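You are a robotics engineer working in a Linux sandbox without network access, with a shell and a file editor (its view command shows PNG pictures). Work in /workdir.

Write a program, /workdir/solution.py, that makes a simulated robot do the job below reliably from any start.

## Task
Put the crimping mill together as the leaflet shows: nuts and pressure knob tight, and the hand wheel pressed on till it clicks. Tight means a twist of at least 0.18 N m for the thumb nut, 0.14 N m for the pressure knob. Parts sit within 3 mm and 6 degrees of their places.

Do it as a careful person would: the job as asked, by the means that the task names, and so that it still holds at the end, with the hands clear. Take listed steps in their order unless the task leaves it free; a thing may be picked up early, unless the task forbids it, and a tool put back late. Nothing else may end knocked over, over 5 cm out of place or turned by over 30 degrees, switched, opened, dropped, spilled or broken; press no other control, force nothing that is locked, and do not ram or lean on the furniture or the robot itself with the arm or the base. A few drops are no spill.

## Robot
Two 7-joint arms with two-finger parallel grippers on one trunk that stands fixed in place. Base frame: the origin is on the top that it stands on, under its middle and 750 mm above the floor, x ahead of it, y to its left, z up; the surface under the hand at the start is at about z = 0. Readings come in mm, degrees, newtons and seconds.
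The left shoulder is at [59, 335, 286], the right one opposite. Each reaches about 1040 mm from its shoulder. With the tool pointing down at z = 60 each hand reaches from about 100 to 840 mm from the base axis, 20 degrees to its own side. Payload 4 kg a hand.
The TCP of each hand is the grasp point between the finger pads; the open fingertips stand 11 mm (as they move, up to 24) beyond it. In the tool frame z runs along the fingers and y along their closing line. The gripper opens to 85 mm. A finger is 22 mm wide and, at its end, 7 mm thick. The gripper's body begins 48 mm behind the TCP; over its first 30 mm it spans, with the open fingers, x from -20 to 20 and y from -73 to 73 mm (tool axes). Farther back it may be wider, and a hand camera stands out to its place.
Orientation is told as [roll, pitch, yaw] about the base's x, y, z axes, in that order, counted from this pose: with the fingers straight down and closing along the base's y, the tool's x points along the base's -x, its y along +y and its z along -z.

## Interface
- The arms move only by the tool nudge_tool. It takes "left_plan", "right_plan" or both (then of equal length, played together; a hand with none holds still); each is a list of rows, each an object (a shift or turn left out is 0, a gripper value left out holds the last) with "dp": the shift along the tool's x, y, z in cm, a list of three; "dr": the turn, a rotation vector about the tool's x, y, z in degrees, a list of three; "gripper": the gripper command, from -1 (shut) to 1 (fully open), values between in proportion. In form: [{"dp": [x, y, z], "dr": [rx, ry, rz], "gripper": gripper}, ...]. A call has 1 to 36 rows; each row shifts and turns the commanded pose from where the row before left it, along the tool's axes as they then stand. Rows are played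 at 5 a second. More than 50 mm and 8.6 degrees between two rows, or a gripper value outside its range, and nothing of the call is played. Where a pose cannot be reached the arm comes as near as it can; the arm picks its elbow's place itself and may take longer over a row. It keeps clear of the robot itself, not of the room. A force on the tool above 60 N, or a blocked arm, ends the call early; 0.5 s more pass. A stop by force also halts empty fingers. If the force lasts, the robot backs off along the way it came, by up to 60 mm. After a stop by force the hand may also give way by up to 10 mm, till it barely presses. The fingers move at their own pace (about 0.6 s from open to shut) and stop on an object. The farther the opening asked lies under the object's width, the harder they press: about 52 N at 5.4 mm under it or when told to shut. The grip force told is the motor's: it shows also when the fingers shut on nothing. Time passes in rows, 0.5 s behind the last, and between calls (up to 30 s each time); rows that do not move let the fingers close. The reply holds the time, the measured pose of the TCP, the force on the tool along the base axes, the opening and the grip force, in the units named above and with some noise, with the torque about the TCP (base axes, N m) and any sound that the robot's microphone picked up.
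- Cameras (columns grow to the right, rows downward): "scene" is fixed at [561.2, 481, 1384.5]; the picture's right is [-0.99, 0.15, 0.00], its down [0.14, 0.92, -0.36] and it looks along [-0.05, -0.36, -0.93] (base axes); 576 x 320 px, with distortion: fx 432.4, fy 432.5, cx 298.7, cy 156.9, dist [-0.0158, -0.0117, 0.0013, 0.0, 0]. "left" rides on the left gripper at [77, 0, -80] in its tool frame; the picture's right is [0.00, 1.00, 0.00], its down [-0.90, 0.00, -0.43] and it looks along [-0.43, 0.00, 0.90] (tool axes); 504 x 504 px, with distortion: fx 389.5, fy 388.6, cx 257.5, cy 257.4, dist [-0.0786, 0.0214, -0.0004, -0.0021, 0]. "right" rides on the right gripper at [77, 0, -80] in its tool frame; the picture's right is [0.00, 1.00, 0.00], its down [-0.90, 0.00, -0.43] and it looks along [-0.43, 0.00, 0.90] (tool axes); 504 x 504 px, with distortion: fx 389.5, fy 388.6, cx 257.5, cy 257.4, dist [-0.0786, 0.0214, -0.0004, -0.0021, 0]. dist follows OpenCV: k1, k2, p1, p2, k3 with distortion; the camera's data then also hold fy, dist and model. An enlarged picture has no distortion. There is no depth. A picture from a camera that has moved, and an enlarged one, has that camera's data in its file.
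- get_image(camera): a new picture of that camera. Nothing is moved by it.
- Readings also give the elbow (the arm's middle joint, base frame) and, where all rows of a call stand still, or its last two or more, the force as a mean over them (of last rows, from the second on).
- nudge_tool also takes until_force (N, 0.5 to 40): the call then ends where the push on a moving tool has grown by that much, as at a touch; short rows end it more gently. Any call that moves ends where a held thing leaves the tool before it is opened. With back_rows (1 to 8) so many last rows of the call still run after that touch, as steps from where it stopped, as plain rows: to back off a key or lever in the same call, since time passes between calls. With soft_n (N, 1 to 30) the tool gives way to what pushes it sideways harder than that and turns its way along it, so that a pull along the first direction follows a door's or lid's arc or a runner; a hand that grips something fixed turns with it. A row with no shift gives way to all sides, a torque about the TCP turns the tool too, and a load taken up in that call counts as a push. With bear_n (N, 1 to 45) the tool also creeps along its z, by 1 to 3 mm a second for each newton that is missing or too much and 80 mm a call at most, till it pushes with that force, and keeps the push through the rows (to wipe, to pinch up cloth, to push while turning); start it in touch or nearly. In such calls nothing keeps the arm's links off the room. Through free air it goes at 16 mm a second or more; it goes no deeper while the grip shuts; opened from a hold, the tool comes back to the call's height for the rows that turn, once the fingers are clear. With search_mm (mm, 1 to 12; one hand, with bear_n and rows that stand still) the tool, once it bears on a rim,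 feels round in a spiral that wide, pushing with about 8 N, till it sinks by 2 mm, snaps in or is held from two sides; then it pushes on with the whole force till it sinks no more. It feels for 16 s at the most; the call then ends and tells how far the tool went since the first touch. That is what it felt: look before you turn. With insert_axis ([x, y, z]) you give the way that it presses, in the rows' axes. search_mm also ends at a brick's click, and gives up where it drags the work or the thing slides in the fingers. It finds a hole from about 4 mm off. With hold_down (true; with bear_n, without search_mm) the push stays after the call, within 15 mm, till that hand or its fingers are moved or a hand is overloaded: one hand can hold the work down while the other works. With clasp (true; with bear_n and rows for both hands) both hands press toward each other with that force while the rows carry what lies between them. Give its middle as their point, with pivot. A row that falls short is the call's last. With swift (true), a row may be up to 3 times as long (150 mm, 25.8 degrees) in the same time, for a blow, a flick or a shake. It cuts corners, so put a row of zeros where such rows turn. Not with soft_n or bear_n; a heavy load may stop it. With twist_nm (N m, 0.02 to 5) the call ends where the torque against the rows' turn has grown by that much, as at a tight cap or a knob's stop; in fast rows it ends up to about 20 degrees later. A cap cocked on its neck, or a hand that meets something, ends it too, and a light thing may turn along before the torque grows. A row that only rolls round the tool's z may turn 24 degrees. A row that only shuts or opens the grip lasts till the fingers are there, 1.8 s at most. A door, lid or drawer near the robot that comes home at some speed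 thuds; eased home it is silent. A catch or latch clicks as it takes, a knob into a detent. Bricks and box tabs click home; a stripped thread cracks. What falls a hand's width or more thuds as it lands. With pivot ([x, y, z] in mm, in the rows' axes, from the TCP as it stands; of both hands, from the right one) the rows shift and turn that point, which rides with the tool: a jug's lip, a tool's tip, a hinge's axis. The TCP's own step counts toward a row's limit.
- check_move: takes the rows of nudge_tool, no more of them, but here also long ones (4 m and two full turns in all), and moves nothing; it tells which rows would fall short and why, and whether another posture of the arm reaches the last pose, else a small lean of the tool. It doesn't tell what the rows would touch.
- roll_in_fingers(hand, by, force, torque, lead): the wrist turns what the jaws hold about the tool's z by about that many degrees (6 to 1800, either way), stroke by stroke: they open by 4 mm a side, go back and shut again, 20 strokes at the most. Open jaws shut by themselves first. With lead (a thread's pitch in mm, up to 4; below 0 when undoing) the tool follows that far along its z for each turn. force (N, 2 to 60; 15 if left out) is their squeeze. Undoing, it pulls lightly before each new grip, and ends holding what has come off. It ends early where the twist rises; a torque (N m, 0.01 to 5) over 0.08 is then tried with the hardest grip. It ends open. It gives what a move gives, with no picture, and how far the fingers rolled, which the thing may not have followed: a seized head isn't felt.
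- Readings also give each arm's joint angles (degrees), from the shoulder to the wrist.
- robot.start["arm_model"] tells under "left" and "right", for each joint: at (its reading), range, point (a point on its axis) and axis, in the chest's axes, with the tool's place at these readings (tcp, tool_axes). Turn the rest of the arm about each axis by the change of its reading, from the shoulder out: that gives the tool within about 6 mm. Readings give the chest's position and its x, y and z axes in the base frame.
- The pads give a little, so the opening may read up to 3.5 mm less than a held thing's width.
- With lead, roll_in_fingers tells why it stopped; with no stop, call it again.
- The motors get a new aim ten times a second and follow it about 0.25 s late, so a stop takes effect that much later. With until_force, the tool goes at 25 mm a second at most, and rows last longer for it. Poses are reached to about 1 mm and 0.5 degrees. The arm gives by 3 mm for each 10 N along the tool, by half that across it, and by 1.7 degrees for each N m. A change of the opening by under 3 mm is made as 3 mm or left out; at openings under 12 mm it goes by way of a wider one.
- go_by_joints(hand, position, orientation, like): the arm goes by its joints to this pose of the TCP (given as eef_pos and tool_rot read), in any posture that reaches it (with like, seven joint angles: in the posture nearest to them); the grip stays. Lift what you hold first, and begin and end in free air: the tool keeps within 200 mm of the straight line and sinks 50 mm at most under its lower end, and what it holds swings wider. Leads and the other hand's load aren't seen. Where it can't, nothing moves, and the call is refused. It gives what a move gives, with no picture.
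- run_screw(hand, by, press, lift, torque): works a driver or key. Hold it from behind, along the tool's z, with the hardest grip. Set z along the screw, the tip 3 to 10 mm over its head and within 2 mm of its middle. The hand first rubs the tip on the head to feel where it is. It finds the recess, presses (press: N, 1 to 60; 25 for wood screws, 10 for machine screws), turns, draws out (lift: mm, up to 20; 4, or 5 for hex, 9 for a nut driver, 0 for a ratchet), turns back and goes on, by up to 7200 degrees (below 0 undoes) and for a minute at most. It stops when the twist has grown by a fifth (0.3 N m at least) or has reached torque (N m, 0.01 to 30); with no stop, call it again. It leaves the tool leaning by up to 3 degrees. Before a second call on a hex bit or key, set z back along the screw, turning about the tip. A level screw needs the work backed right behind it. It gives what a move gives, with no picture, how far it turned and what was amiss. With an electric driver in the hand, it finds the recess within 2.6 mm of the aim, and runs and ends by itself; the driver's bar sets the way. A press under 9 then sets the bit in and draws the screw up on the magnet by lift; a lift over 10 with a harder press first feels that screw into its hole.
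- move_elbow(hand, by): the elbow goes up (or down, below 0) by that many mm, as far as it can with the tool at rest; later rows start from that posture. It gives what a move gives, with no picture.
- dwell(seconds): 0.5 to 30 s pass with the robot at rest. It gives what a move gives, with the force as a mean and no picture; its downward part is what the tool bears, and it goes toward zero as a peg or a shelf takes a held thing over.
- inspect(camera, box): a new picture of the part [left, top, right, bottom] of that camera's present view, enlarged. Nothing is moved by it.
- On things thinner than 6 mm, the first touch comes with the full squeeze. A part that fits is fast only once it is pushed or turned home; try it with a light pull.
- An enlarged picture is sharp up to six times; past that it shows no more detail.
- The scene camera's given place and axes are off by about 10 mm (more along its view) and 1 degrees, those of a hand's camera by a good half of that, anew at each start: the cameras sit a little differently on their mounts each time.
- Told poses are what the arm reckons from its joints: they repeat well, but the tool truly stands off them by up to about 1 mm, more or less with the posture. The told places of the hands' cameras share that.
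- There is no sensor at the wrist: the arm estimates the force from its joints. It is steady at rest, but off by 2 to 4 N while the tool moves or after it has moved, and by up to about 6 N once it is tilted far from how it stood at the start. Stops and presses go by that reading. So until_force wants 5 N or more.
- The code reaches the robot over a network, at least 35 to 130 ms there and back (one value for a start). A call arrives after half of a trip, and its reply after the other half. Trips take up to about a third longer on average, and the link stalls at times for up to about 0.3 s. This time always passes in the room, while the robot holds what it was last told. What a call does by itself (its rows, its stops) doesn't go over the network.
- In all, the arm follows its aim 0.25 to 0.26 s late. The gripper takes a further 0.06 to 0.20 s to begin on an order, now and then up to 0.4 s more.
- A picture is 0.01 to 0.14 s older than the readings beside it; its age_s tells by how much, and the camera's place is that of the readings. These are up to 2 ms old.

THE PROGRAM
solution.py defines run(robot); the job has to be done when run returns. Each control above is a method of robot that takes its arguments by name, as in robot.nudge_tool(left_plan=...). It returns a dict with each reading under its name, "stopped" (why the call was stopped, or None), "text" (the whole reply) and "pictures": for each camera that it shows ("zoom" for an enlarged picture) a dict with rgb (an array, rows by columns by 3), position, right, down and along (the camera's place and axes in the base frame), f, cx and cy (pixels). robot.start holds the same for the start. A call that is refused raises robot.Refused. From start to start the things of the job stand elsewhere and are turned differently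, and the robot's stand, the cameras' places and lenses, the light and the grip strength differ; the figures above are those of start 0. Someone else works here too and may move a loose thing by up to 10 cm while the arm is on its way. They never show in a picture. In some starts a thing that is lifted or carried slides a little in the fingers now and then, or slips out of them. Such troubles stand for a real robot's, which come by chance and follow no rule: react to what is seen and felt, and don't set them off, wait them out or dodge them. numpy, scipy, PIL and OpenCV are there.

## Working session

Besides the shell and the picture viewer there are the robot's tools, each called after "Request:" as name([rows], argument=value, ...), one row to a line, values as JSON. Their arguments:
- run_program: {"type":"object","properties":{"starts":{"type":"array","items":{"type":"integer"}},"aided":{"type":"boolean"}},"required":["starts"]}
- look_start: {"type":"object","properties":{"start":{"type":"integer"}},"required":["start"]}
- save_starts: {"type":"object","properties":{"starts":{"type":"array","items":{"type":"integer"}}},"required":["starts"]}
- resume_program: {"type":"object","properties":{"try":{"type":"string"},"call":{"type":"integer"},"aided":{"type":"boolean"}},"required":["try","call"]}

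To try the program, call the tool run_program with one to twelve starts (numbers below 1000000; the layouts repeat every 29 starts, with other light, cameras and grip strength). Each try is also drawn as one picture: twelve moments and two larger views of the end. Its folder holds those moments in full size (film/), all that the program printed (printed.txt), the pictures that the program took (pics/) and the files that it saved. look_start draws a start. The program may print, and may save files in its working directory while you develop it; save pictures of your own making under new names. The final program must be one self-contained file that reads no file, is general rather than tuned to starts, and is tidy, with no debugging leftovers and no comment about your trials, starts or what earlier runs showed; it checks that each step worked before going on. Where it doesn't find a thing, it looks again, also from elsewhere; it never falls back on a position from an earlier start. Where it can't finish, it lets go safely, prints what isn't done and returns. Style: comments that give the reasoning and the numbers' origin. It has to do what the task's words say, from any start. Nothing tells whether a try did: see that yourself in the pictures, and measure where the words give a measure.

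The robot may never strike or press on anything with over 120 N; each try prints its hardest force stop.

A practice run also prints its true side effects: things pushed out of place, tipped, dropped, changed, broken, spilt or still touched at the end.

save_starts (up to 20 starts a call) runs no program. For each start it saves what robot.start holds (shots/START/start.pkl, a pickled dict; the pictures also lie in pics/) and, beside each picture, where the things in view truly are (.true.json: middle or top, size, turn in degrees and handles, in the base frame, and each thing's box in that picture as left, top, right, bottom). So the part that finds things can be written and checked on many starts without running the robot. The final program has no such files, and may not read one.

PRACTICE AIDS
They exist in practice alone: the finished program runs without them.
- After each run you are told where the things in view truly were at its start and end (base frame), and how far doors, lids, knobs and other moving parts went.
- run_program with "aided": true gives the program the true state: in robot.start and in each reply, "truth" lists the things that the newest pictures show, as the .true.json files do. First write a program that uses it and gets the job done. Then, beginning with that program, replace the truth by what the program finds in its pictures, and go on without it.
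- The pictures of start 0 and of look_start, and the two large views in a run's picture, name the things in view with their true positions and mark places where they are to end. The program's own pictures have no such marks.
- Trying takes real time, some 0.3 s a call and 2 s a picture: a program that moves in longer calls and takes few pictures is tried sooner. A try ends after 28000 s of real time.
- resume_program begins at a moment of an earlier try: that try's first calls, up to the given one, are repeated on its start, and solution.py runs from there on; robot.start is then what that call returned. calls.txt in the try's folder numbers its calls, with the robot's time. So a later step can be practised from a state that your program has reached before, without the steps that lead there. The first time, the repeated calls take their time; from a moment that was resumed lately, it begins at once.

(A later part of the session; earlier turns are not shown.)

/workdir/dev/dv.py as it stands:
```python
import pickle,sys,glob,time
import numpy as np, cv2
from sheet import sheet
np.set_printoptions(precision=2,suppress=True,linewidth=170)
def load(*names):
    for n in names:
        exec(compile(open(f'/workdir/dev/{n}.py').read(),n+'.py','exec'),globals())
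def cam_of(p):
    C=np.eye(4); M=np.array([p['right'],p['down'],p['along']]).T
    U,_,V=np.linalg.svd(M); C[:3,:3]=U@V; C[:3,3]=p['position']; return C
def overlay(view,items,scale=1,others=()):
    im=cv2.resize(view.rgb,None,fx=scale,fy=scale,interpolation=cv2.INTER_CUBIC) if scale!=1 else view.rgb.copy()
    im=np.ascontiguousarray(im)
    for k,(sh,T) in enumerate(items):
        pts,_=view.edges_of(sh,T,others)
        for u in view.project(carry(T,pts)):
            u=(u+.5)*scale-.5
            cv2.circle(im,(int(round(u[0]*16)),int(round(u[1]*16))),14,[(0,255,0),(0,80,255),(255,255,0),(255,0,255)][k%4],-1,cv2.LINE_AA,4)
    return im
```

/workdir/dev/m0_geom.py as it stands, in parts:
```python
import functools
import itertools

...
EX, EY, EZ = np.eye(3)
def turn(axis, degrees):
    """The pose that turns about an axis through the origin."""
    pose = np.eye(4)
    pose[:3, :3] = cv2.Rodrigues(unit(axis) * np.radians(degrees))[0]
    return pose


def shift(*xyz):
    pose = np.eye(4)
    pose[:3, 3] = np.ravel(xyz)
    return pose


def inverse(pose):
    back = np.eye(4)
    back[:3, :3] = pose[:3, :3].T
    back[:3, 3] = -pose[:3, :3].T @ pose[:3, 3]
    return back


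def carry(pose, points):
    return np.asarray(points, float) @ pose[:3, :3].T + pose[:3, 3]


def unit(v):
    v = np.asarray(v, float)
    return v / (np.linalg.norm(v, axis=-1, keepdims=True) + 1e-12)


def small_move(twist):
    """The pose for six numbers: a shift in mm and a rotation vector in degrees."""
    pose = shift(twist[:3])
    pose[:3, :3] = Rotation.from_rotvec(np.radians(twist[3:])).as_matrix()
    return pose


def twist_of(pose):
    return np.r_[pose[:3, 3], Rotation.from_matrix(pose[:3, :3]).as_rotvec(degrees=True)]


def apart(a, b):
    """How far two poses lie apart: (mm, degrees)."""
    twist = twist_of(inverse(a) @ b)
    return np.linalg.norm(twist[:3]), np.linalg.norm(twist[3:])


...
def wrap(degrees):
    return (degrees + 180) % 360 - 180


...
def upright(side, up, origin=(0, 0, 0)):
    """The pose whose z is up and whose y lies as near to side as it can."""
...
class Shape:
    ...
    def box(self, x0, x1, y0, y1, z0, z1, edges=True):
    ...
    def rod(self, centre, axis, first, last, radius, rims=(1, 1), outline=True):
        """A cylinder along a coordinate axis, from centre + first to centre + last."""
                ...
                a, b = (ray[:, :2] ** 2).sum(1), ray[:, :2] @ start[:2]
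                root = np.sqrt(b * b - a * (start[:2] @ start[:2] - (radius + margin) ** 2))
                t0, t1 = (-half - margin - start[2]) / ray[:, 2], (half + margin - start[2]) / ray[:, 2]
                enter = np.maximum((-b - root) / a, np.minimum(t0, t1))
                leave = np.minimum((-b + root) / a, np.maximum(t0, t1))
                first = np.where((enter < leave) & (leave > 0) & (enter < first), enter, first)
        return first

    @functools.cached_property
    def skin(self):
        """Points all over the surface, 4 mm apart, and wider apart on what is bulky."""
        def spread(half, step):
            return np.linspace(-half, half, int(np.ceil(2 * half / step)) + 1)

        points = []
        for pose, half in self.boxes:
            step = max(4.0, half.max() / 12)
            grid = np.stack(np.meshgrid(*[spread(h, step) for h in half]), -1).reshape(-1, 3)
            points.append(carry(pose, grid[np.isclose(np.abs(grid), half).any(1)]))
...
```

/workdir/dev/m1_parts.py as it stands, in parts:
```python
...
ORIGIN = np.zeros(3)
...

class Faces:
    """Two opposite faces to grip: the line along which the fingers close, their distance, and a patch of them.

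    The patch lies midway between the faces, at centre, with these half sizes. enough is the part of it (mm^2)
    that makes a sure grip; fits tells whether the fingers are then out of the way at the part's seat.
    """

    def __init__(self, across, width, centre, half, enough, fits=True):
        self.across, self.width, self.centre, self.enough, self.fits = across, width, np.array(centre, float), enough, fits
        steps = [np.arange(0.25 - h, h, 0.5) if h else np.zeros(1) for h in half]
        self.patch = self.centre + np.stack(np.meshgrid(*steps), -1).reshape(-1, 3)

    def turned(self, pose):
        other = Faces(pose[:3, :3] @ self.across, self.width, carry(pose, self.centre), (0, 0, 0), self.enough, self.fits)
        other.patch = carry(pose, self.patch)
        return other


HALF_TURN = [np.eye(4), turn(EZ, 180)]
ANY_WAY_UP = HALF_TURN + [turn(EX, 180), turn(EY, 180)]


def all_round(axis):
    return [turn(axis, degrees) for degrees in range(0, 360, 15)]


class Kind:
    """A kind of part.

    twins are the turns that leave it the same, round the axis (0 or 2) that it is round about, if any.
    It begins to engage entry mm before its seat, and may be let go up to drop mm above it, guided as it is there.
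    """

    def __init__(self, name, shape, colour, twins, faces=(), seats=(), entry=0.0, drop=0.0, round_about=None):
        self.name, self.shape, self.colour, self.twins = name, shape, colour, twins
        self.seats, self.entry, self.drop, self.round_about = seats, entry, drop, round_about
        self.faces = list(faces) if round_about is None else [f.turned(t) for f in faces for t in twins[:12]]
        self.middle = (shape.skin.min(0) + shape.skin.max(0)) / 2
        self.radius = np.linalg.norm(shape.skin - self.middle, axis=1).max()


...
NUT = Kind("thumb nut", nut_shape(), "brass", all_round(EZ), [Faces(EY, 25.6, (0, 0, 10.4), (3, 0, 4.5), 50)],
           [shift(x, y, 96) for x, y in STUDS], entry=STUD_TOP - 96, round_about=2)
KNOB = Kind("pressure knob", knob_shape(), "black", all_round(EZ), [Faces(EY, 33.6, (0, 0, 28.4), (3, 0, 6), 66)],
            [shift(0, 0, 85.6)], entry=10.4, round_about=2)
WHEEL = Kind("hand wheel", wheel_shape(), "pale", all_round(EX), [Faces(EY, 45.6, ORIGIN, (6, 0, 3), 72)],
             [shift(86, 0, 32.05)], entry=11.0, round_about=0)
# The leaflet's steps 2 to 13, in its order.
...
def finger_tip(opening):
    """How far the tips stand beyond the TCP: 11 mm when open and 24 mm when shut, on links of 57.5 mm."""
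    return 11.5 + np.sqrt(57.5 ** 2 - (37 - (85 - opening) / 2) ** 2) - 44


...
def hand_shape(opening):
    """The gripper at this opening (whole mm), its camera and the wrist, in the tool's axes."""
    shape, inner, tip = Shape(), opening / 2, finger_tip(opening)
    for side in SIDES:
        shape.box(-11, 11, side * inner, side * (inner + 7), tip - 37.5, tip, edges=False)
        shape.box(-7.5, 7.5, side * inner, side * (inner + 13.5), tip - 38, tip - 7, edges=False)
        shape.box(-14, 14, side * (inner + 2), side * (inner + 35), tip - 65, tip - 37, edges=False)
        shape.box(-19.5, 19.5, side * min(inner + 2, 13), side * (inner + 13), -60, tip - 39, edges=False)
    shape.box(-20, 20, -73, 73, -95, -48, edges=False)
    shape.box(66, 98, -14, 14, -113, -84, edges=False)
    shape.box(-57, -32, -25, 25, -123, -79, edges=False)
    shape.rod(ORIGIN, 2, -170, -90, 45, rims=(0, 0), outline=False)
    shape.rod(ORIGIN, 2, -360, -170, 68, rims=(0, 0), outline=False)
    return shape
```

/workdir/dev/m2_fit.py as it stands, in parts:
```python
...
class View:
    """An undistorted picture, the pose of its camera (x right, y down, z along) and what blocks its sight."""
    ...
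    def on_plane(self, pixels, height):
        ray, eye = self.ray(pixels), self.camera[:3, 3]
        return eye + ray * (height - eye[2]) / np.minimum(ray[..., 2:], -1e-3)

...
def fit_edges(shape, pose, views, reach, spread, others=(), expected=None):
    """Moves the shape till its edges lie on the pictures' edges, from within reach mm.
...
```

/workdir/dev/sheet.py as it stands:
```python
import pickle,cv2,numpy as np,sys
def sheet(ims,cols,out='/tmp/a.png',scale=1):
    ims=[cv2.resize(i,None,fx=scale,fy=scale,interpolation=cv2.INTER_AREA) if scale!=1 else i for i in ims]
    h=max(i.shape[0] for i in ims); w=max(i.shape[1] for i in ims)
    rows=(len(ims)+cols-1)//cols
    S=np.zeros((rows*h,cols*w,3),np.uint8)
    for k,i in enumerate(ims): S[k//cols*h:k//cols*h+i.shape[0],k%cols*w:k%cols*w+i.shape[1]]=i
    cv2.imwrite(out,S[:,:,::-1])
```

```bash
cd /workdir/dev; python3 - <<'E'
s=open('m1_parts.py').read()
a=s.index('class Faces:'); b=s.index('HALF_TURN = ')
s=s[:a]+'''class Faces:
    """Two opposite faces to grip, width apart along the axis across, and the patch of them that the pads should cover.

    enough is the part of the patch (mm^2) that makes a sure grip; fits tells whether the fingers are then out of
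    the way at the part's seat. axes has its origin in the patch's middle and its y across.
    """

    def __init__(self, across, width, centre, half, enough, fits=True):
        self.width, self.enough, self.fits = width, enough, fits
        self.axes = upright(across, EX if across[2] else EZ, centre)
        steps = [np.arange(0.25 - h, h, 0.5) if h else np.zeros(1) for h in half]
        self.patch = centre + np.stack(np.meshgrid(*steps), -1).reshape(-1, 3)

    def turned(self, pose):
        other = copy.copy(self)
        other.axes, other.patch = pose @ self.axes, carry(pose, self.patch)
        return other

    def hold(self, grip):
        """How sure the grip is (0 to 1) with the tool at this pose in the part's axes."""
        x, _, z = carry(inverse(grip), self.patch).T
        return min(1.0, 0.25 * np.count_nonzero((np.abs(x) < 11) & (z < finger_tip(self.width) - 0.5)) / self.enough)


'''+s[b:]
s=s.replace('''@functools.cache
def hand_shape(opening):
    """The gripper at this opening (whole mm), its camera and the wrist, in the tool's axes."""''','''@functools.cache
def hand_shape(opening, whole=True):
    """The gripper at this opening (whole mm) in the tool's axes; whole adds what its camera can't see."""''')
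s=s.replace('''    shape.box(66, 98, -14, 14, -113, -84, edges=False)
    shape.box(-57, -32, -25, 25, -123, -79, edges=False)
    shape.rod(ORIGIN, 2, -170, -90, 45, rims=(0, 0), outline=False)
    shape.rod(ORIGIN, 2, -360, -170, 68, rims=(0, 0), outline=False)
''','''    if whole:
        shape.box(64, 100, -16, 16, -115, -74, edges=False)
        shape.box(-57, -32, -25, 25, -123, -79, edges=False)
        shape.rod(ORIGIN, 2, -170, -90, 45, rims=(0, 0), outline=False)
        shape.rod(ORIGIN, 2, -360, -170, 68, rims=(0, 0), outline=False)
''')
s=s.replace('''    It begins to engage entry mm before its seat, and may be let go up to drop mm above it, guided as it is there.
    """

    def __init__(self, name, shape, colour, twins, faces=(), seats=(), entry=0.0, drop=0.0, round_about=None):
        self.name, self.shape, self.colour, self.twins = name, shape, colour, twins
''','''    It comes to its seat from the side that way points to, begins to engage entry mm before the seat, and may be
    let go up to drop mm above it, guided as it is there.
    """

    def __init__(self, name, shape, colour, twins, faces=(), seats=(), entry=0.0, drop=0.0, round_about=None, way=EZ):
        self.name, self.shape, self.colour, self.twins, self.way = name, shape, colour, twins, way
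''')
s=s.replace("[shift(86, 0, 32.05)], entry=11.0, round_about=0)","[shift(86, 0, 32.05)], entry=11.0, round_about=0, way=EX)")
open('m1_parts.py','w').write(s)
s=open('m0_geom.py').read()
s=s.replace("import functools\n","import copy\nimport functools\n")
open('m0_geom.py','w').write(s)
E
cat > m3_arm.py <<'E'
# ---------------------------------------------------------------- the arms
UPPER_ARM, FOREARM, WRIST = 421.0, 314.4, 309.5     # from the arm model; WRIST is from the wrist's middle to the TCP
FINGERS_DOWN = turn(EY, 180)
NOMINAL_MOUNT = shift(77, 0, -79.7) @ turn(EZ, 90) @ turn(EX, -25.49)
ROW_TURN = 7.8      # degrees; a row may turn 8.6, and the first one also makes up for the arm's lag


class Trouble(Exception):
    """A step did not work; the text tells what was seen or felt."""


class Link:
    """The robot and its latest readings."""

    def __init__(self, robot):
        self.robot, self.readings = robot, dict(robot.start)

    def call(self, control, **arguments):
        try:
            reply = getattr(self.robot, control)(**arguments)
        except self.robot.Refused as refusal:
            raise Trouble(f"{control} was refused: {refusal}") from refusal
        self.readings.update(reply)
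        return reply


def wrist_of(poses):
    return poses[..., :3, 3] - WRIST * poses[..., :3, 2]


def dot(a, b):
    return (a * b).sum(-1)


def wrist_roll(poses, forearms):
    """The angle of the last joint: that of the tool's -y from the wrist's bending axis."""
    z, back = poses[..., :3, 2], -poses[..., :3, 1]
    hinge = unit(np.cross(forearms, z))
    return np.degrees(np.arctan2(dot(np.cross(hinge, back), z), dot(hinge, back)))


def beyond(value, easy, most):
    """A cost that is 0 as far as easy, 2 at most, and endless past it."""
    share = (value - easy) / (most - easy)
    return np.where(share > 1, np.inf, 2 * np.maximum(share, 0) ** 2)


class Hand:
    """One arm with its gripper and its camera."""

    def __init__(self, link, side):
        self.link, self.side, self.outward = link, side, 1 if side == "left" else -1
        points = link.readings["arm_model"][side]["point"]
        self.shoulder = np.add(link.readings["chest position"], (*points[0][:2], points[1][2]))
        self.lens = link.readings["pictures"][side]
        self.mount = np.eye(4)      # by which the camera sits off its told pose
        self.offset = np.zeros(3)   # from the told TCP to the one that follows from the camera's steadier pose
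        self.load, self.load_pose = None, None      # the thing in the fingers and its pose in the tool's axes
        # At rest the hand stands beside its own shoulder, clear of all that the other one does.
        self.rest = shift(self.shoulder + (210, 250 * self.outward, 60)) @ turn(EZ, 180 + 50 * self.outward) @ FINGERS_DOWN

    def reading(self, name):
        return np.array(self.link.readings[f"{self.side}_{name}"], float)

    @property
    def pose(self):
        pose = shift(self.reading("eef_pos") + self.offset)
        pose[:3, :3] = Rotation.from_euler("xyz", self.reading("tool_rot"), degrees=True).as_matrix()
        return pose @ FINGERS_DOWN

    @property
    def opening(self):
        return float(self.reading("width"))

    def outline(self):
        """Points all over the hand and what it holds, in the tool's axes."""
        points = hand_shape(round(self.opening)).skin
        return np.vstack([points, carry(self.load_pose, self.load.kind.shape.skin)]) if self.load else points

    # -------- reach
    def forearms(self, wrists):
        """The forearm's direction for each place of the wrist, with the elbow on top."""
        line = wrists - self.shoulder
        length = np.clip(np.linalg.norm(line, axis=-1, keepdims=True), 200, UPPER_ARM + FOREARM - 1)
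        ahead = unit(line)
        along = (UPPER_ARM ** 2 - FOREARM ** 2 + length ** 2) / (2 * length)
        return unit((length - along) * ahead - np.sqrt(UPPER_ARM ** 2 - along ** 2) * unit(EZ - ahead[..., 2:] * ahead))

    def strain(self, poses):
        """What it costs to hold each pose; endless where a joint is at its end or the other arm is too near."""
        wrists = wrist_of(poses)
        forearms, z = self.forearms(wrists), poses[..., :3, 2]
        length = np.linalg.norm(wrists - self.shoulder, axis=-1)
        bend = np.degrees(np.arccos(np.clip(dot(forearms, z), -1, 1)))
        elbow_axis = unit(np.cross(EZ, wrists - self.shoulder))
        twist = np.degrees(np.arccos(np.clip(dot(unit(np.cross(forearms, z)), elbow_axis), -1, 1)))
        across = -self.outward * np.minimum(self.outward * wrists[..., 1], self.outward * poses[..., 1, 3])
        # The elbow's range leaves 245 to 735 mm; the wrist bends by 117 degrees and rolls by 175. A straight wrist
        # is kept away from, since the joints before and behind it then spin.
        return (beyond(length, 670, 728) + beyond(-length, -320, -262) + beyond(bend, 95, 112) + beyond(-bend, -30, -12)
                + beyond(twist, 70, 115) + beyond(np.abs(wrist_roll(poses, forearms)), 125, 166)
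                + beyond(self.outward * across, 150, 340))

    def way_to(self, goal, relief):
        """Poses from here to the goal, over all that stands between; the wrist rolls the way that its stop leaves open."""
        start = self.pose
        share = np.linspace(0, 1, 81)[:, None]
        wrists = wrist_of(start) + share * (wrist_of(goal) - wrist_of(start))
        line = wrists - self.shoulder
        least = min(290, *np.linalg.norm(line[[0, -1]], axis=1))
        flat = np.maximum(np.linalg.norm(line[:, :2], axis=1), np.sqrt(np.maximum(least ** 2 - line[:, 2] ** 2, 0)))
        wrists[:, :2] = self.shoulder[:2] + unit(line[:, :2]) * flat[:, None]
        z = unit(start[:3, 2] + share * (goal[:3, 2] - start[:3, 2]))
        forearms = self.forearms(wrists)
        true_roll = wrist_roll(start, unit(wrist_of(start) - self.reading("elbow")))
        first = true_roll + wrap(wrist_roll(start, forearms[0]) - true_roll)
        rolls = first + share[:, 0] * (wrist_roll(goal, forearms[-1]) - first)
        poses = np.array([upright(np.cross(axis, forearm), axis, wrist + WRIST * axis) @ turn(EZ, roll)
                          for wrist, axis, forearm, roll in zip(wrists, z, forearms, rolls)])
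        outline = self.outline()
        heights = poses[:, 2, 3] + [max(0, relief.lift(carry(pose, outline), 12) + 12) for pose in poses]
        for _ in range(400):    # pulls the way tight over what it has to clear
            heights[1:-1] = np.maximum(heights[1:-1], (heights[:-2] + heights[2:]) / 2)
        poses[:, 2, 3] = heights
        kept = [poses[0]]
        for pose, following in zip(poses[1:], poses[2:]):
            distance, angle = apart(kept[-1], following)
            if distance > 35 or angle > ROW_TURN:
                kept.append(pose)
        way = [start]
        for pose in (*kept, poses[-1], goal):
            if max(apart(way[-1], pose)) > 0.01:
                way += steps_between(way[-1], pose, 36)
        return way[1:]

    # -------- motion
    def rows(self, poses):
        twists = [twist_of(inverse(a) @ b) for a, b in zip([self.pose, *poses], poses)]
        return [{"dp": (twist[:3] / 10).tolist(), "dr": twist[3:].tolist()} for twist in twists]

    def nudge(self, rows, **options):
        return self.link.call("nudge_tool", **{f"{self.side}_plan": rows}, **options)

    def follow(self, poses, **options):
        """Goes through the poses; returns why the robot stopped, or None."""
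        for first in range(0, len(poses), 35):
            stopped = self.nudge(self.rows(poses[first:first + 35]) + [{}], **options)["stopped"]
            if stopped:
                return stopped
        return None

    def glide(self, goal, stride=20.0, **options):
        """Goes straight to the goal in rows of stride mm at most; returns why the robot stopped, or None."""
        return self.follow(steps_between(self.pose, goal, stride), **options)

    def travel(self, goal, relief):
        """Goes to the goal through free air."""
        for _ in range(3):
            stopped = self.follow(self.way_to(goal, relief))
            if stopped:
                raise Trouble(f"the {self.side} hand was stopped on its way: {stopped}")
            distance, angle = apart(self.pose, goal)
            if distance < 3 and angle < 1.5:
                return
            self.raise_elbow()
        raise Trouble(f"the {self.side} hand stays {distance:.0f} mm and {angle:.0f} degrees short of its goal")

    def raise_elbow(self):
        self.link.call("move_elbow", hand=self.side, by=300)

    def open_to(self, opening):
        self.nudge([{"gripper": float(np.clip(opening / 42.5 - 1, -1, 1))}])

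    # -------- sight
    def look(self, point=None, field=None):
        """A picture of all that the camera sees, or enlarged on a field (mm) round a point."""
        size = np.array(self.lens["rgb"].shape[1::-1])
        middle, half = size / 2, size / 2
        if point is not None:
            local = carry(inverse(self.pose @ NOMINAL_MOUNT @ self.mount), point)
            slope = local[:2] / max(local[2], 1)
            bent = 1 + self.lens["dist"][0] * min(slope @ slope, 1)
            half = np.clip(self.lens["f"] * field / 2 / max(local[2], 1), size / 12, size / 2)
            middle = np.clip((self.lens["cx"], self.lens["cy"]) + self.lens["f"] * slope * bent, half, size - half)
        return self.picture(np.r_[middle - half, middle + half])

    def picture(self, box):
        picture = self.link.call("inspect", camera=self.side, box=[int(round(v)) for v in box])["pictures"]["zoom"]
        told = upright(picture["down"], picture["along"], picture["position"])
        tool = told @ inverse(NOMINAL_MOUNT)
        self.offset = tool[:3, 3] - self.reading("eef_pos")
        view = View(picture["rgb"], picture["f"], (picture["cx"], picture["cy"]), told @ self.mount,
                    [(hand_shape(round(self.opening), False), tool)])
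        view.told, view.tool = told, tool
        return view


def steps_between(start, goal, stride):
    twist = twist_of(inverse(start) @ goal)
    count = int(np.ceil(max(np.linalg.norm(twist[:3]) / stride, np.linalg.norm(twist[3:]) / ROW_TURN, 1e-6)))
    return [start @ small_move(twist * (n + 1) / count) for n in range(count)]


E
cat > m4_plan.py <<'E'
# ---------------------------------------------------------------- planning grips
class Relief:
    """The height of all that stands on the table, in cells of 1 mm."""

    CORNER, SIZE = np.array([-200, -950]), np.array([1400, 1900])

    def __init__(self, things, ground):
        heights = np.full(self.SIZE, ground, np.float32)
        for thing in things:
            (x, y), patch = relief_patch(thing.kind.shape, tuple(thing.pose.round(4).ravel()))
            part = heights[x:x + patch.shape[0], y:y + patch.shape[1]]
            np.maximum(part, patch, out=part)
        self.grown = {0: heights}

    @classmethod
    def cells(cls, points):
        return np.clip(np.rint(points[..., :2]).astype(int) - cls.CORNER, 0, cls.SIZE - 1)

    def heights(self, points, room=0):
        """The greatest height within room mm of each point."""
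        if room not in self.grown:
            self.grown[room] = cv2.dilate(self.grown[0], cv2.getStructuringElement(cv2.MORPH_ELLIPSE, (2 * room + 1,) * 2))
        return self.grown[room][tuple(self.cells(points).T)]

    def lift(self, points, room=0):
        """How far the points have to rise to be clear of everything within room mm; below 0 where they are."""
        return float((self.heights(points, room) - points[:, 2]).max())


@functools.lru_cache(64)
def relief_patch(shape, pose):
    """The heights of a shape at a pose (16 numbers), found by rays from far above, and the first cell of them."""
    pose, far = np.reshape(pose, (4, 4)), 1e6
    cells = Relief.cells(carry(pose, shape.skin))
    low, high = np.maximum(cells.min(0) - 2, 0), np.minimum(cells.max(0) + 3, Relief.SIZE)
    x, y = np.mgrid[low[0]:high[0], low[1]:high[1]]
    feet, back = np.c_[np.c_[x.ravel(), y.ravel()] + Relief.CORNER, np.zeros(x.size)], inverse(pose)
    entry = shape.entry(carry(back, (*pose[:2, 3], far)), carry(back, feet), 0.0)
    return low, (far * (1 - entry)).reshape(x.shape).astype(np.float32)


APPROACH_SLACK, RELEASE_SLACK = 9, 4    # by how much the fingers stand wider than the part, before and after the grip
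TIP_GAP = 0.8                           # between the finger tips and what lies under them
STEEPEST = 56                           # degrees of tilt; beyond, the gripper's body comes down on the table
LEAST_HOLD = 0.2


@functools.cache
def finger_sweep(width, slack):
    """Points all over the hand, both shut on this width and opened by the slack."""
    return np.vstack([hand_shape(round(width + slack)).skin, hand_shape(round(width), False).skin])


def tilt_of(poses):
    return np.degrees(np.arccos(np.clip(-poses[..., 2, 2], -1, 1)))


def drawn_back(tool, relief, points, spare=0.0):
    """The tool's pose, slid up between its pads till the points are clear but for spare mm; None if they never are."""
    up = unit(EZ - tool[2, 1] * tool[:3, 1])
    for _ in range(3):
        lift = relief.lift(carry(tool, points)) + TIP_GAP - spare
        if lift < 0.05:
            return tool
        tool = shift(up * lift / up[2]) @ tool
    return None


def cramped(tool, relief, points):
    """A cost for what stands within 4 mm beside the hand."""
    return min(1.5, 0.3 * max(0.0, relief.lift(carry(tool, points), 4)))


def grips_on(kind, pose, relief):
    """All grips on a part that lies at this pose: (faces, the tool's pose in the part's axes, cost)."""
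    grips = []
    for faces in kind.faces:
        if abs((pose @ faces.axes)[2, 1]) > 0.65:
            continue
        points = finger_sweep(faces.width, APPROACH_SLACK)
        for angle, flip in itertools.product(range(0, 360, 10), (0, 180)):
            grip = faces.axes @ turn(EY, angle) @ turn(EZ, flip)
            tilt = tilt_of(pose @ grip)
            if tilt > STEEPEST:
                continue
            bite = carry(inverse(grip), faces.patch)[:, 2].max() + 2.5
            tool = drawn_back(pose @ grip @ shift(0, 0, bite - finger_tip(faces.width)), relief, points)
            if tool is not None and faces.hold(inverse(pose) @ tool) >= LEAST_HOLD:
                grips.append((faces, inverse(pose) @ tool, 0.03 * tilt + cramped(tool, relief, points)))
    return grips


class Plan:
    """How a part is moved: by which hand and grip, to which pose, and how far short of that it is let go.

    seat is that pose in the frame's axes, or None if the part is only set down to be taken afresh.
    """

    def __init__(self, hand, faces, grip, target, seat, drop, cost):
        self.hand, self.faces, self.grip, self.target = hand, faces, grip, target
        self.seat, self.drop, self.cost = seat, drop, cost


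def plans_for(kind, pose, grips, targets, hands, relief):
    """Yields ways to bring a part from its pose to one of the targets (pose, seat), roughly the cheapest first.

    hands holds what each hand costs in itself.
    """
    if not grips or not targets:
        return
    seated = targets[0][1] is not None
    held = np.array([grip for _, grip, _ in grips])
    taken, placed = pose @ held, np.array([target for target, _ in targets])[None] @ held[:, None]
    lean = tilt_of(placed)
    # A thread is turned about the tool's own axis, so nut and knob must be held along theirs.
    steepest = 2 if seated and kind.round_about == 2 else STEEPEST
    fits = np.array([faces.fits or not seated for faces, _, _ in grips])[:, None]
    common = np.array([cost + 4 * (1 - faces.hold(grip)) for faces, grip, cost in grips])[:, None]
    common = np.where(fits & (lean < steepest), common + 0.05 * lean, np.inf)
    above = shift(0, 0, 20 + kind.entry * seated)
    costs = np.array([common + extra + 0.002 * apart_in_turn(hand.pose, taken)[:, None]
                      + np.maximum(hand.strain(taken), hand.strain(shift(0, 0, 50) @ taken))[:, None]
                      + np.maximum(hand.strain(placed), hand.strain(above @ placed)) for hand, extra in hands.items()])
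    for index in np.argsort(costs, axis=None):
        if not np.isfinite(costs.flat[index]):
            return
        h, g, t = np.unravel_index(index, costs.shape)
        (faces, grip, _), (target, seat) = grips[g], targets[t]
        points, allowed = finger_sweep(faces.width, RELEASE_SLACK), kind.drop * seated
        tool = drawn_back(target @ grip, relief, points, allowed)
        if tool is None:
            continue
        shallower = inverse(target) @ tool
        hold = faces.hold(shallower)
        if hold < LEAST_HOLD or relief.lift(carry(pose @ shallower, finger_sweep(faces.width, APPROACH_SLACK))) > 0:
            continue
        drop = float(np.clip(relief.lift(carry(tool, points)) + TIP_GAP, 0, allowed))
        more = 4 * (faces.hold(grip) - hold) + 0.03 * drop + cramped(shift(0, 0, drop) @ tool, relief, points) * (not seated)
        yield costs.flat[index], Plan(list(hands)[h], faces, shallower, target, seat, drop, costs.flat[index] + more)


def apart_in_turn(pose, poses):
    """The angle between one pose and each of many."""
    trace = (pose[:3, :3] * poses[..., :3, :3]).sum((-1, -2))
    return np.degrees(np.arccos(np.clip((trace - 1) / 2, -1, 1)))


def cheapest(plans):
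    """The best of plans that come with a rising lower bound of their cost; None if there is none."""
    best = None
    for bound, plan in plans:
        if best and bound >= best.cost:
            break
        if not best or plan.cost < best.cost:
            best = plan
    return best


E
cat > t.py <<'E'
from dv import *
import dv,json
load('m0_geom','m1_parts','m2_fit','m3_arm','m4_plan'); globals().update(vars(dv))
M=pickle.load(open('mount3.pkl','rb')); print(M)
log=pickle.load(open('../runs/007_start3/log.pkl','rb'))
def V(p): return View(p['rgb'],p['f'],(p['cx'],p['cy']),cam_of(p)@small_move(M[p['hand']]))
for tag,kind,z in(('nut',NUT,5),('knob',KNOB,5),('wheel',WHEEL,30)):
    vs=[V(p) for p in log if p['tag']==tag]
    # intersection of central rays
    A=np.zeros((3,3));b=np.zeros(3)
    for v in vs:
        d=unit(v.ray([252,252]));P=np.eye(3)-np.outer(d,d);A+=P;b+=P@v.camera[:3,3]
    c=np.linalg.solve(A,b); best=[]
    for yaw in (0,90,180,270):
      for spin in ((0,) if kind is not WHEEL else range(0,360,45)):
        f=fit_edges(kind.shape,shift(c[0],c[1],z)@turn(EZ,yaw)@turn(EX,spin),vs,6,(5,5,3,20 if kind is WHEEL else 3,3,3)); best.append((f.support,f))
    f=max(best,key=lambda a:a[0])[1]; print(tag,c,f.support,repr(twist_of(f.pose)))
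v=[V(p) for p in log if p['tag']=='knob']
print(v[1].on_plane(np.array([[120.,40]]),15), v[0].on_plane(np.array([[390.,-20],[40,560]]),15))
E
python3 t.py
```

```text
{'right': array([-1.37,  2.13, -6.33, -0.47,  0.11,  0.34]), 'left': array([-3.24, -0.08,  2.17,  0.03, -0.23, -0.58])}
nut [625.47 304.52  11.21] 0.70287323 array([ 624.07,  301.94,    4.63,   -0.86,    0.46, -180.  ])
knob [575.6  323.03  18.37] 0.09783387 array([575.57, 322.82,   3.67,   0.41,  -5.28,  89.94])
wheel [425.67 264.46  29.02] 0.16666643 array([ 425.16,  264.07,   30.4 ,   -0.4 , -172.6 ,  -50.45])
[[618.56 308.99  15.  ]] [[618.58 303.17  15.  ]
 [524.94 357.93  15.  ]]
```

```bash
cd /workdir/dev; cat > t.py <<'E'
from dv import *
import dv,json
load('m0_geom','m1_parts','m2_fit','m3_arm','m4_plan'); globals().update(vars(dv))
M=pickle.load(open('mount3.pkl','rb'))
log=pickle.load(open('../runs/007_start3/log.pkl','rb'))
def V(p): return View(p['rgb'],p['f'],(p['cx'],p['cy']),cam_of(p)@small_move(M[p['hand']]))
ims=[]
vs=[V(p) for p in log if p['tag']=='knob']
c=vs[0].on_plane(np.array([313.,277]),40); T=shift(c[0],c[1],5)
f=fit_edges(KNOB.shape,T,vs,4,(5,5,3,3,3,3)); print(f.support,twist_of(f.pose)); ims+=[overlay(v,[(KNOB.shape,f.pose)]) for v in vs]
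vs=[V(p) for p in log if p['tag']=='wheel']
best=[]
for spin in range(0,360,45):
    f=fit_edges(WHEEL.shape,shift(425.5,264,30)@turn(EZ,89)@turn(EX,spin),vs,4,(5,5,3,20,3,3)); best.append((f.support,f))
    f=fit_edges(WHEEL.shape,shift(425.5,264,30)@turn(EZ,-91)@turn(EX,spin),vs,4,(5,5,3,20,3,3)); best.append((f.support,f))
f=max(best,key=lambda a:a[0])[1]; print(f.support,twist_of(f.pose)); ims+=[overlay(v,[(WHEEL.shape,f.pose)]) for v in vs]
log=pickle.load(open('../runs/010_start3/log.pkl','rb'))
print([(p['tag'],round(p['f'])) for p in log])
vs=[V(p) for p in log if p['tag']=='trayL'][:2]+[V(p) for p in log if p['tag']=='trayR'][:2]
ims+=[v.rgb for v in vs]
sheet(ims,4,scale=0.75)
E
python3 t.py
```

```text
0.55432576 [571.44 316.04   5.79   0.14   0.16   0.01]
0.16532172 [426.03 263.51  30.78 -40.93 -41.8   82.79]
[('grip', 660), ('own', 366), ('grip', 660), ('own', 366), ('grip', 660), ('own', 366), ('grip', 660), ('own', 366), ('grip', 660), ('leaf', 366), ('leaf', 366), ('leaf', 366), ('trayR', 366), ('trayR', 511), ('trayR', 366), ('trayR', 511), ('trayR', 366), ('trayR', 511), ('trayL', 366), ('trayL', 511), ('trayL', 366), ('trayL', 511), ('trayL', 366), ('trayL', 511)]
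```

View /tmp/a.png

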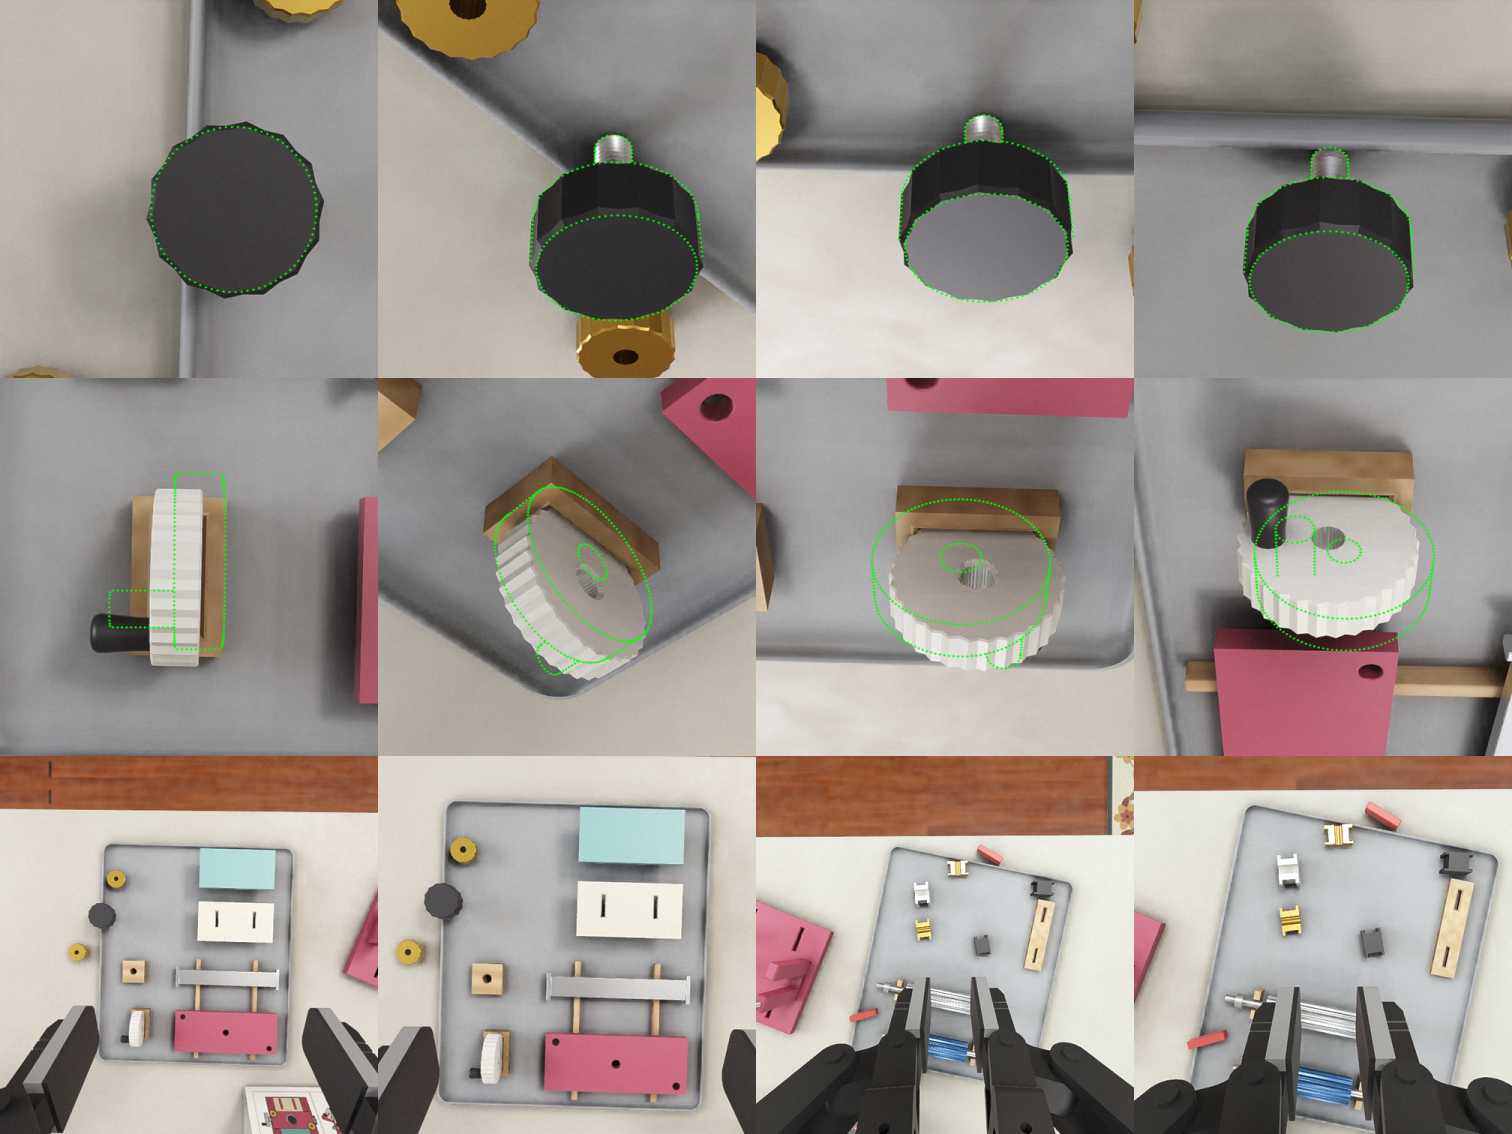

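```bash
cd /workdir/dev; cat > t.py <<'E'
from dv import *
import dv,json
load('m0_geom','m1_parts','m2_fit','m3_arm','m4_plan'); globals().update(vars(dv))
M=pickle.load(open('mount3.pkl','rb'))
log=pickle.load(open('../runs/007_start3/log.pkl','rb'))
def V(p): return View(p['rgb'],p['f'],(p['cx'],p['cy']),cam_of(p)@small_move(M[p['hand']]))
ims=[]; out={}
vs=[V(p) for p in log if p['tag']=='wheel']
c=vs[0].on_plane(np.array([176/.75,(577-378)/.75]),30)
best=[]
for spin in range(0,360,45):
    f=fit_edges(WHEEL.shape,shift(c)@turn(EZ,89)@turn(EX,spin),vs,4,(5,5,3,20,3,3)); best.append((f.support,f))
f=max(best,key=lambda a:a[0])[1]; print(f.support,f.pose); ims+=[overlay(v,[(WHEEL.shape,f.pose)]) for v in vs[2:]]
out['wheel']=f.pose; out['knob']=shift(571.44,316.04,5.8)
log=pickle.load(open('../runs/010_start3/log.pkl','rb'))
vs=[V(p) for p in log if p['tag']=='trayL']
c=vs[1].on_plane(np.array([(409-378)/.75,(952-756)/.75]),15); print(c); out['nut2']=shift(c[0],c[1],0.5)
c=vs[1].on_plane(np.array([(573-378)/.75,(955-756)/.75]),10)
f=fit_edges(YOKE_TRAY.shape,shift(c[0],c[1],0)@turn(EZ,89),vs,8,(10,10,2,1,1,5)); print(f.support,twist_of(f.pose)); out['ytray']=f.pose
ims+=[overlay(vs[1],[(YOKE_TRAY.shape,f.pose)])]
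vs=[V(p) for p in log if p['tag']=='trayR']
T=shift(496,-372,0)@turn(EZ,78)@shift(-12,-46,0)
f=fit_edges(ROLLER_TRAY.shape,T,vs,12,(10,10,2,1,1,5)); print(f.support,twist_of(f.pose)); out['rtray']=f.pose
ims+=[overlay(vs[1],[(ROLLER_TRAY.shape,f.pose)])]
vs=[V(p) for p in log if p['tag']=='leaf']
f=fit_edges(LEAFLET.shape,shift(335,-91,0)@turn(EZ,90),vs,20,(20,20,5,3,1,5)); print(f.support,twist_of(f.pose)); out['leaf']=f.pose
ims+=[overlay(v,[(LEAFLET.shape,f.pose)]) for v in vs[:2]]
pickle.dump(out,open('seeds3.pkl','wb'))
sheet(ims,3,scale=1)
E
python3 t.py
```

```text
0.57431614 [[  0.02  -0.02  -1.   421.8 ]
 [  1.    -0.01   0.02 268.76]
 [ -0.01  -1.     0.02  31.01]
 [  0.     0.     0.     1.  ]]
[522.34 356.61  15.  ]
0.61768824 [520.1  192.36  -1.28   0.25  -0.08  89.01]
0.3971663 [ 536.65 -398.11   -1.37    0.67    0.5    77.2 ]
0.44806674 [334.48 -91.46   2.64   0.65   1.66  90.4 ]
```

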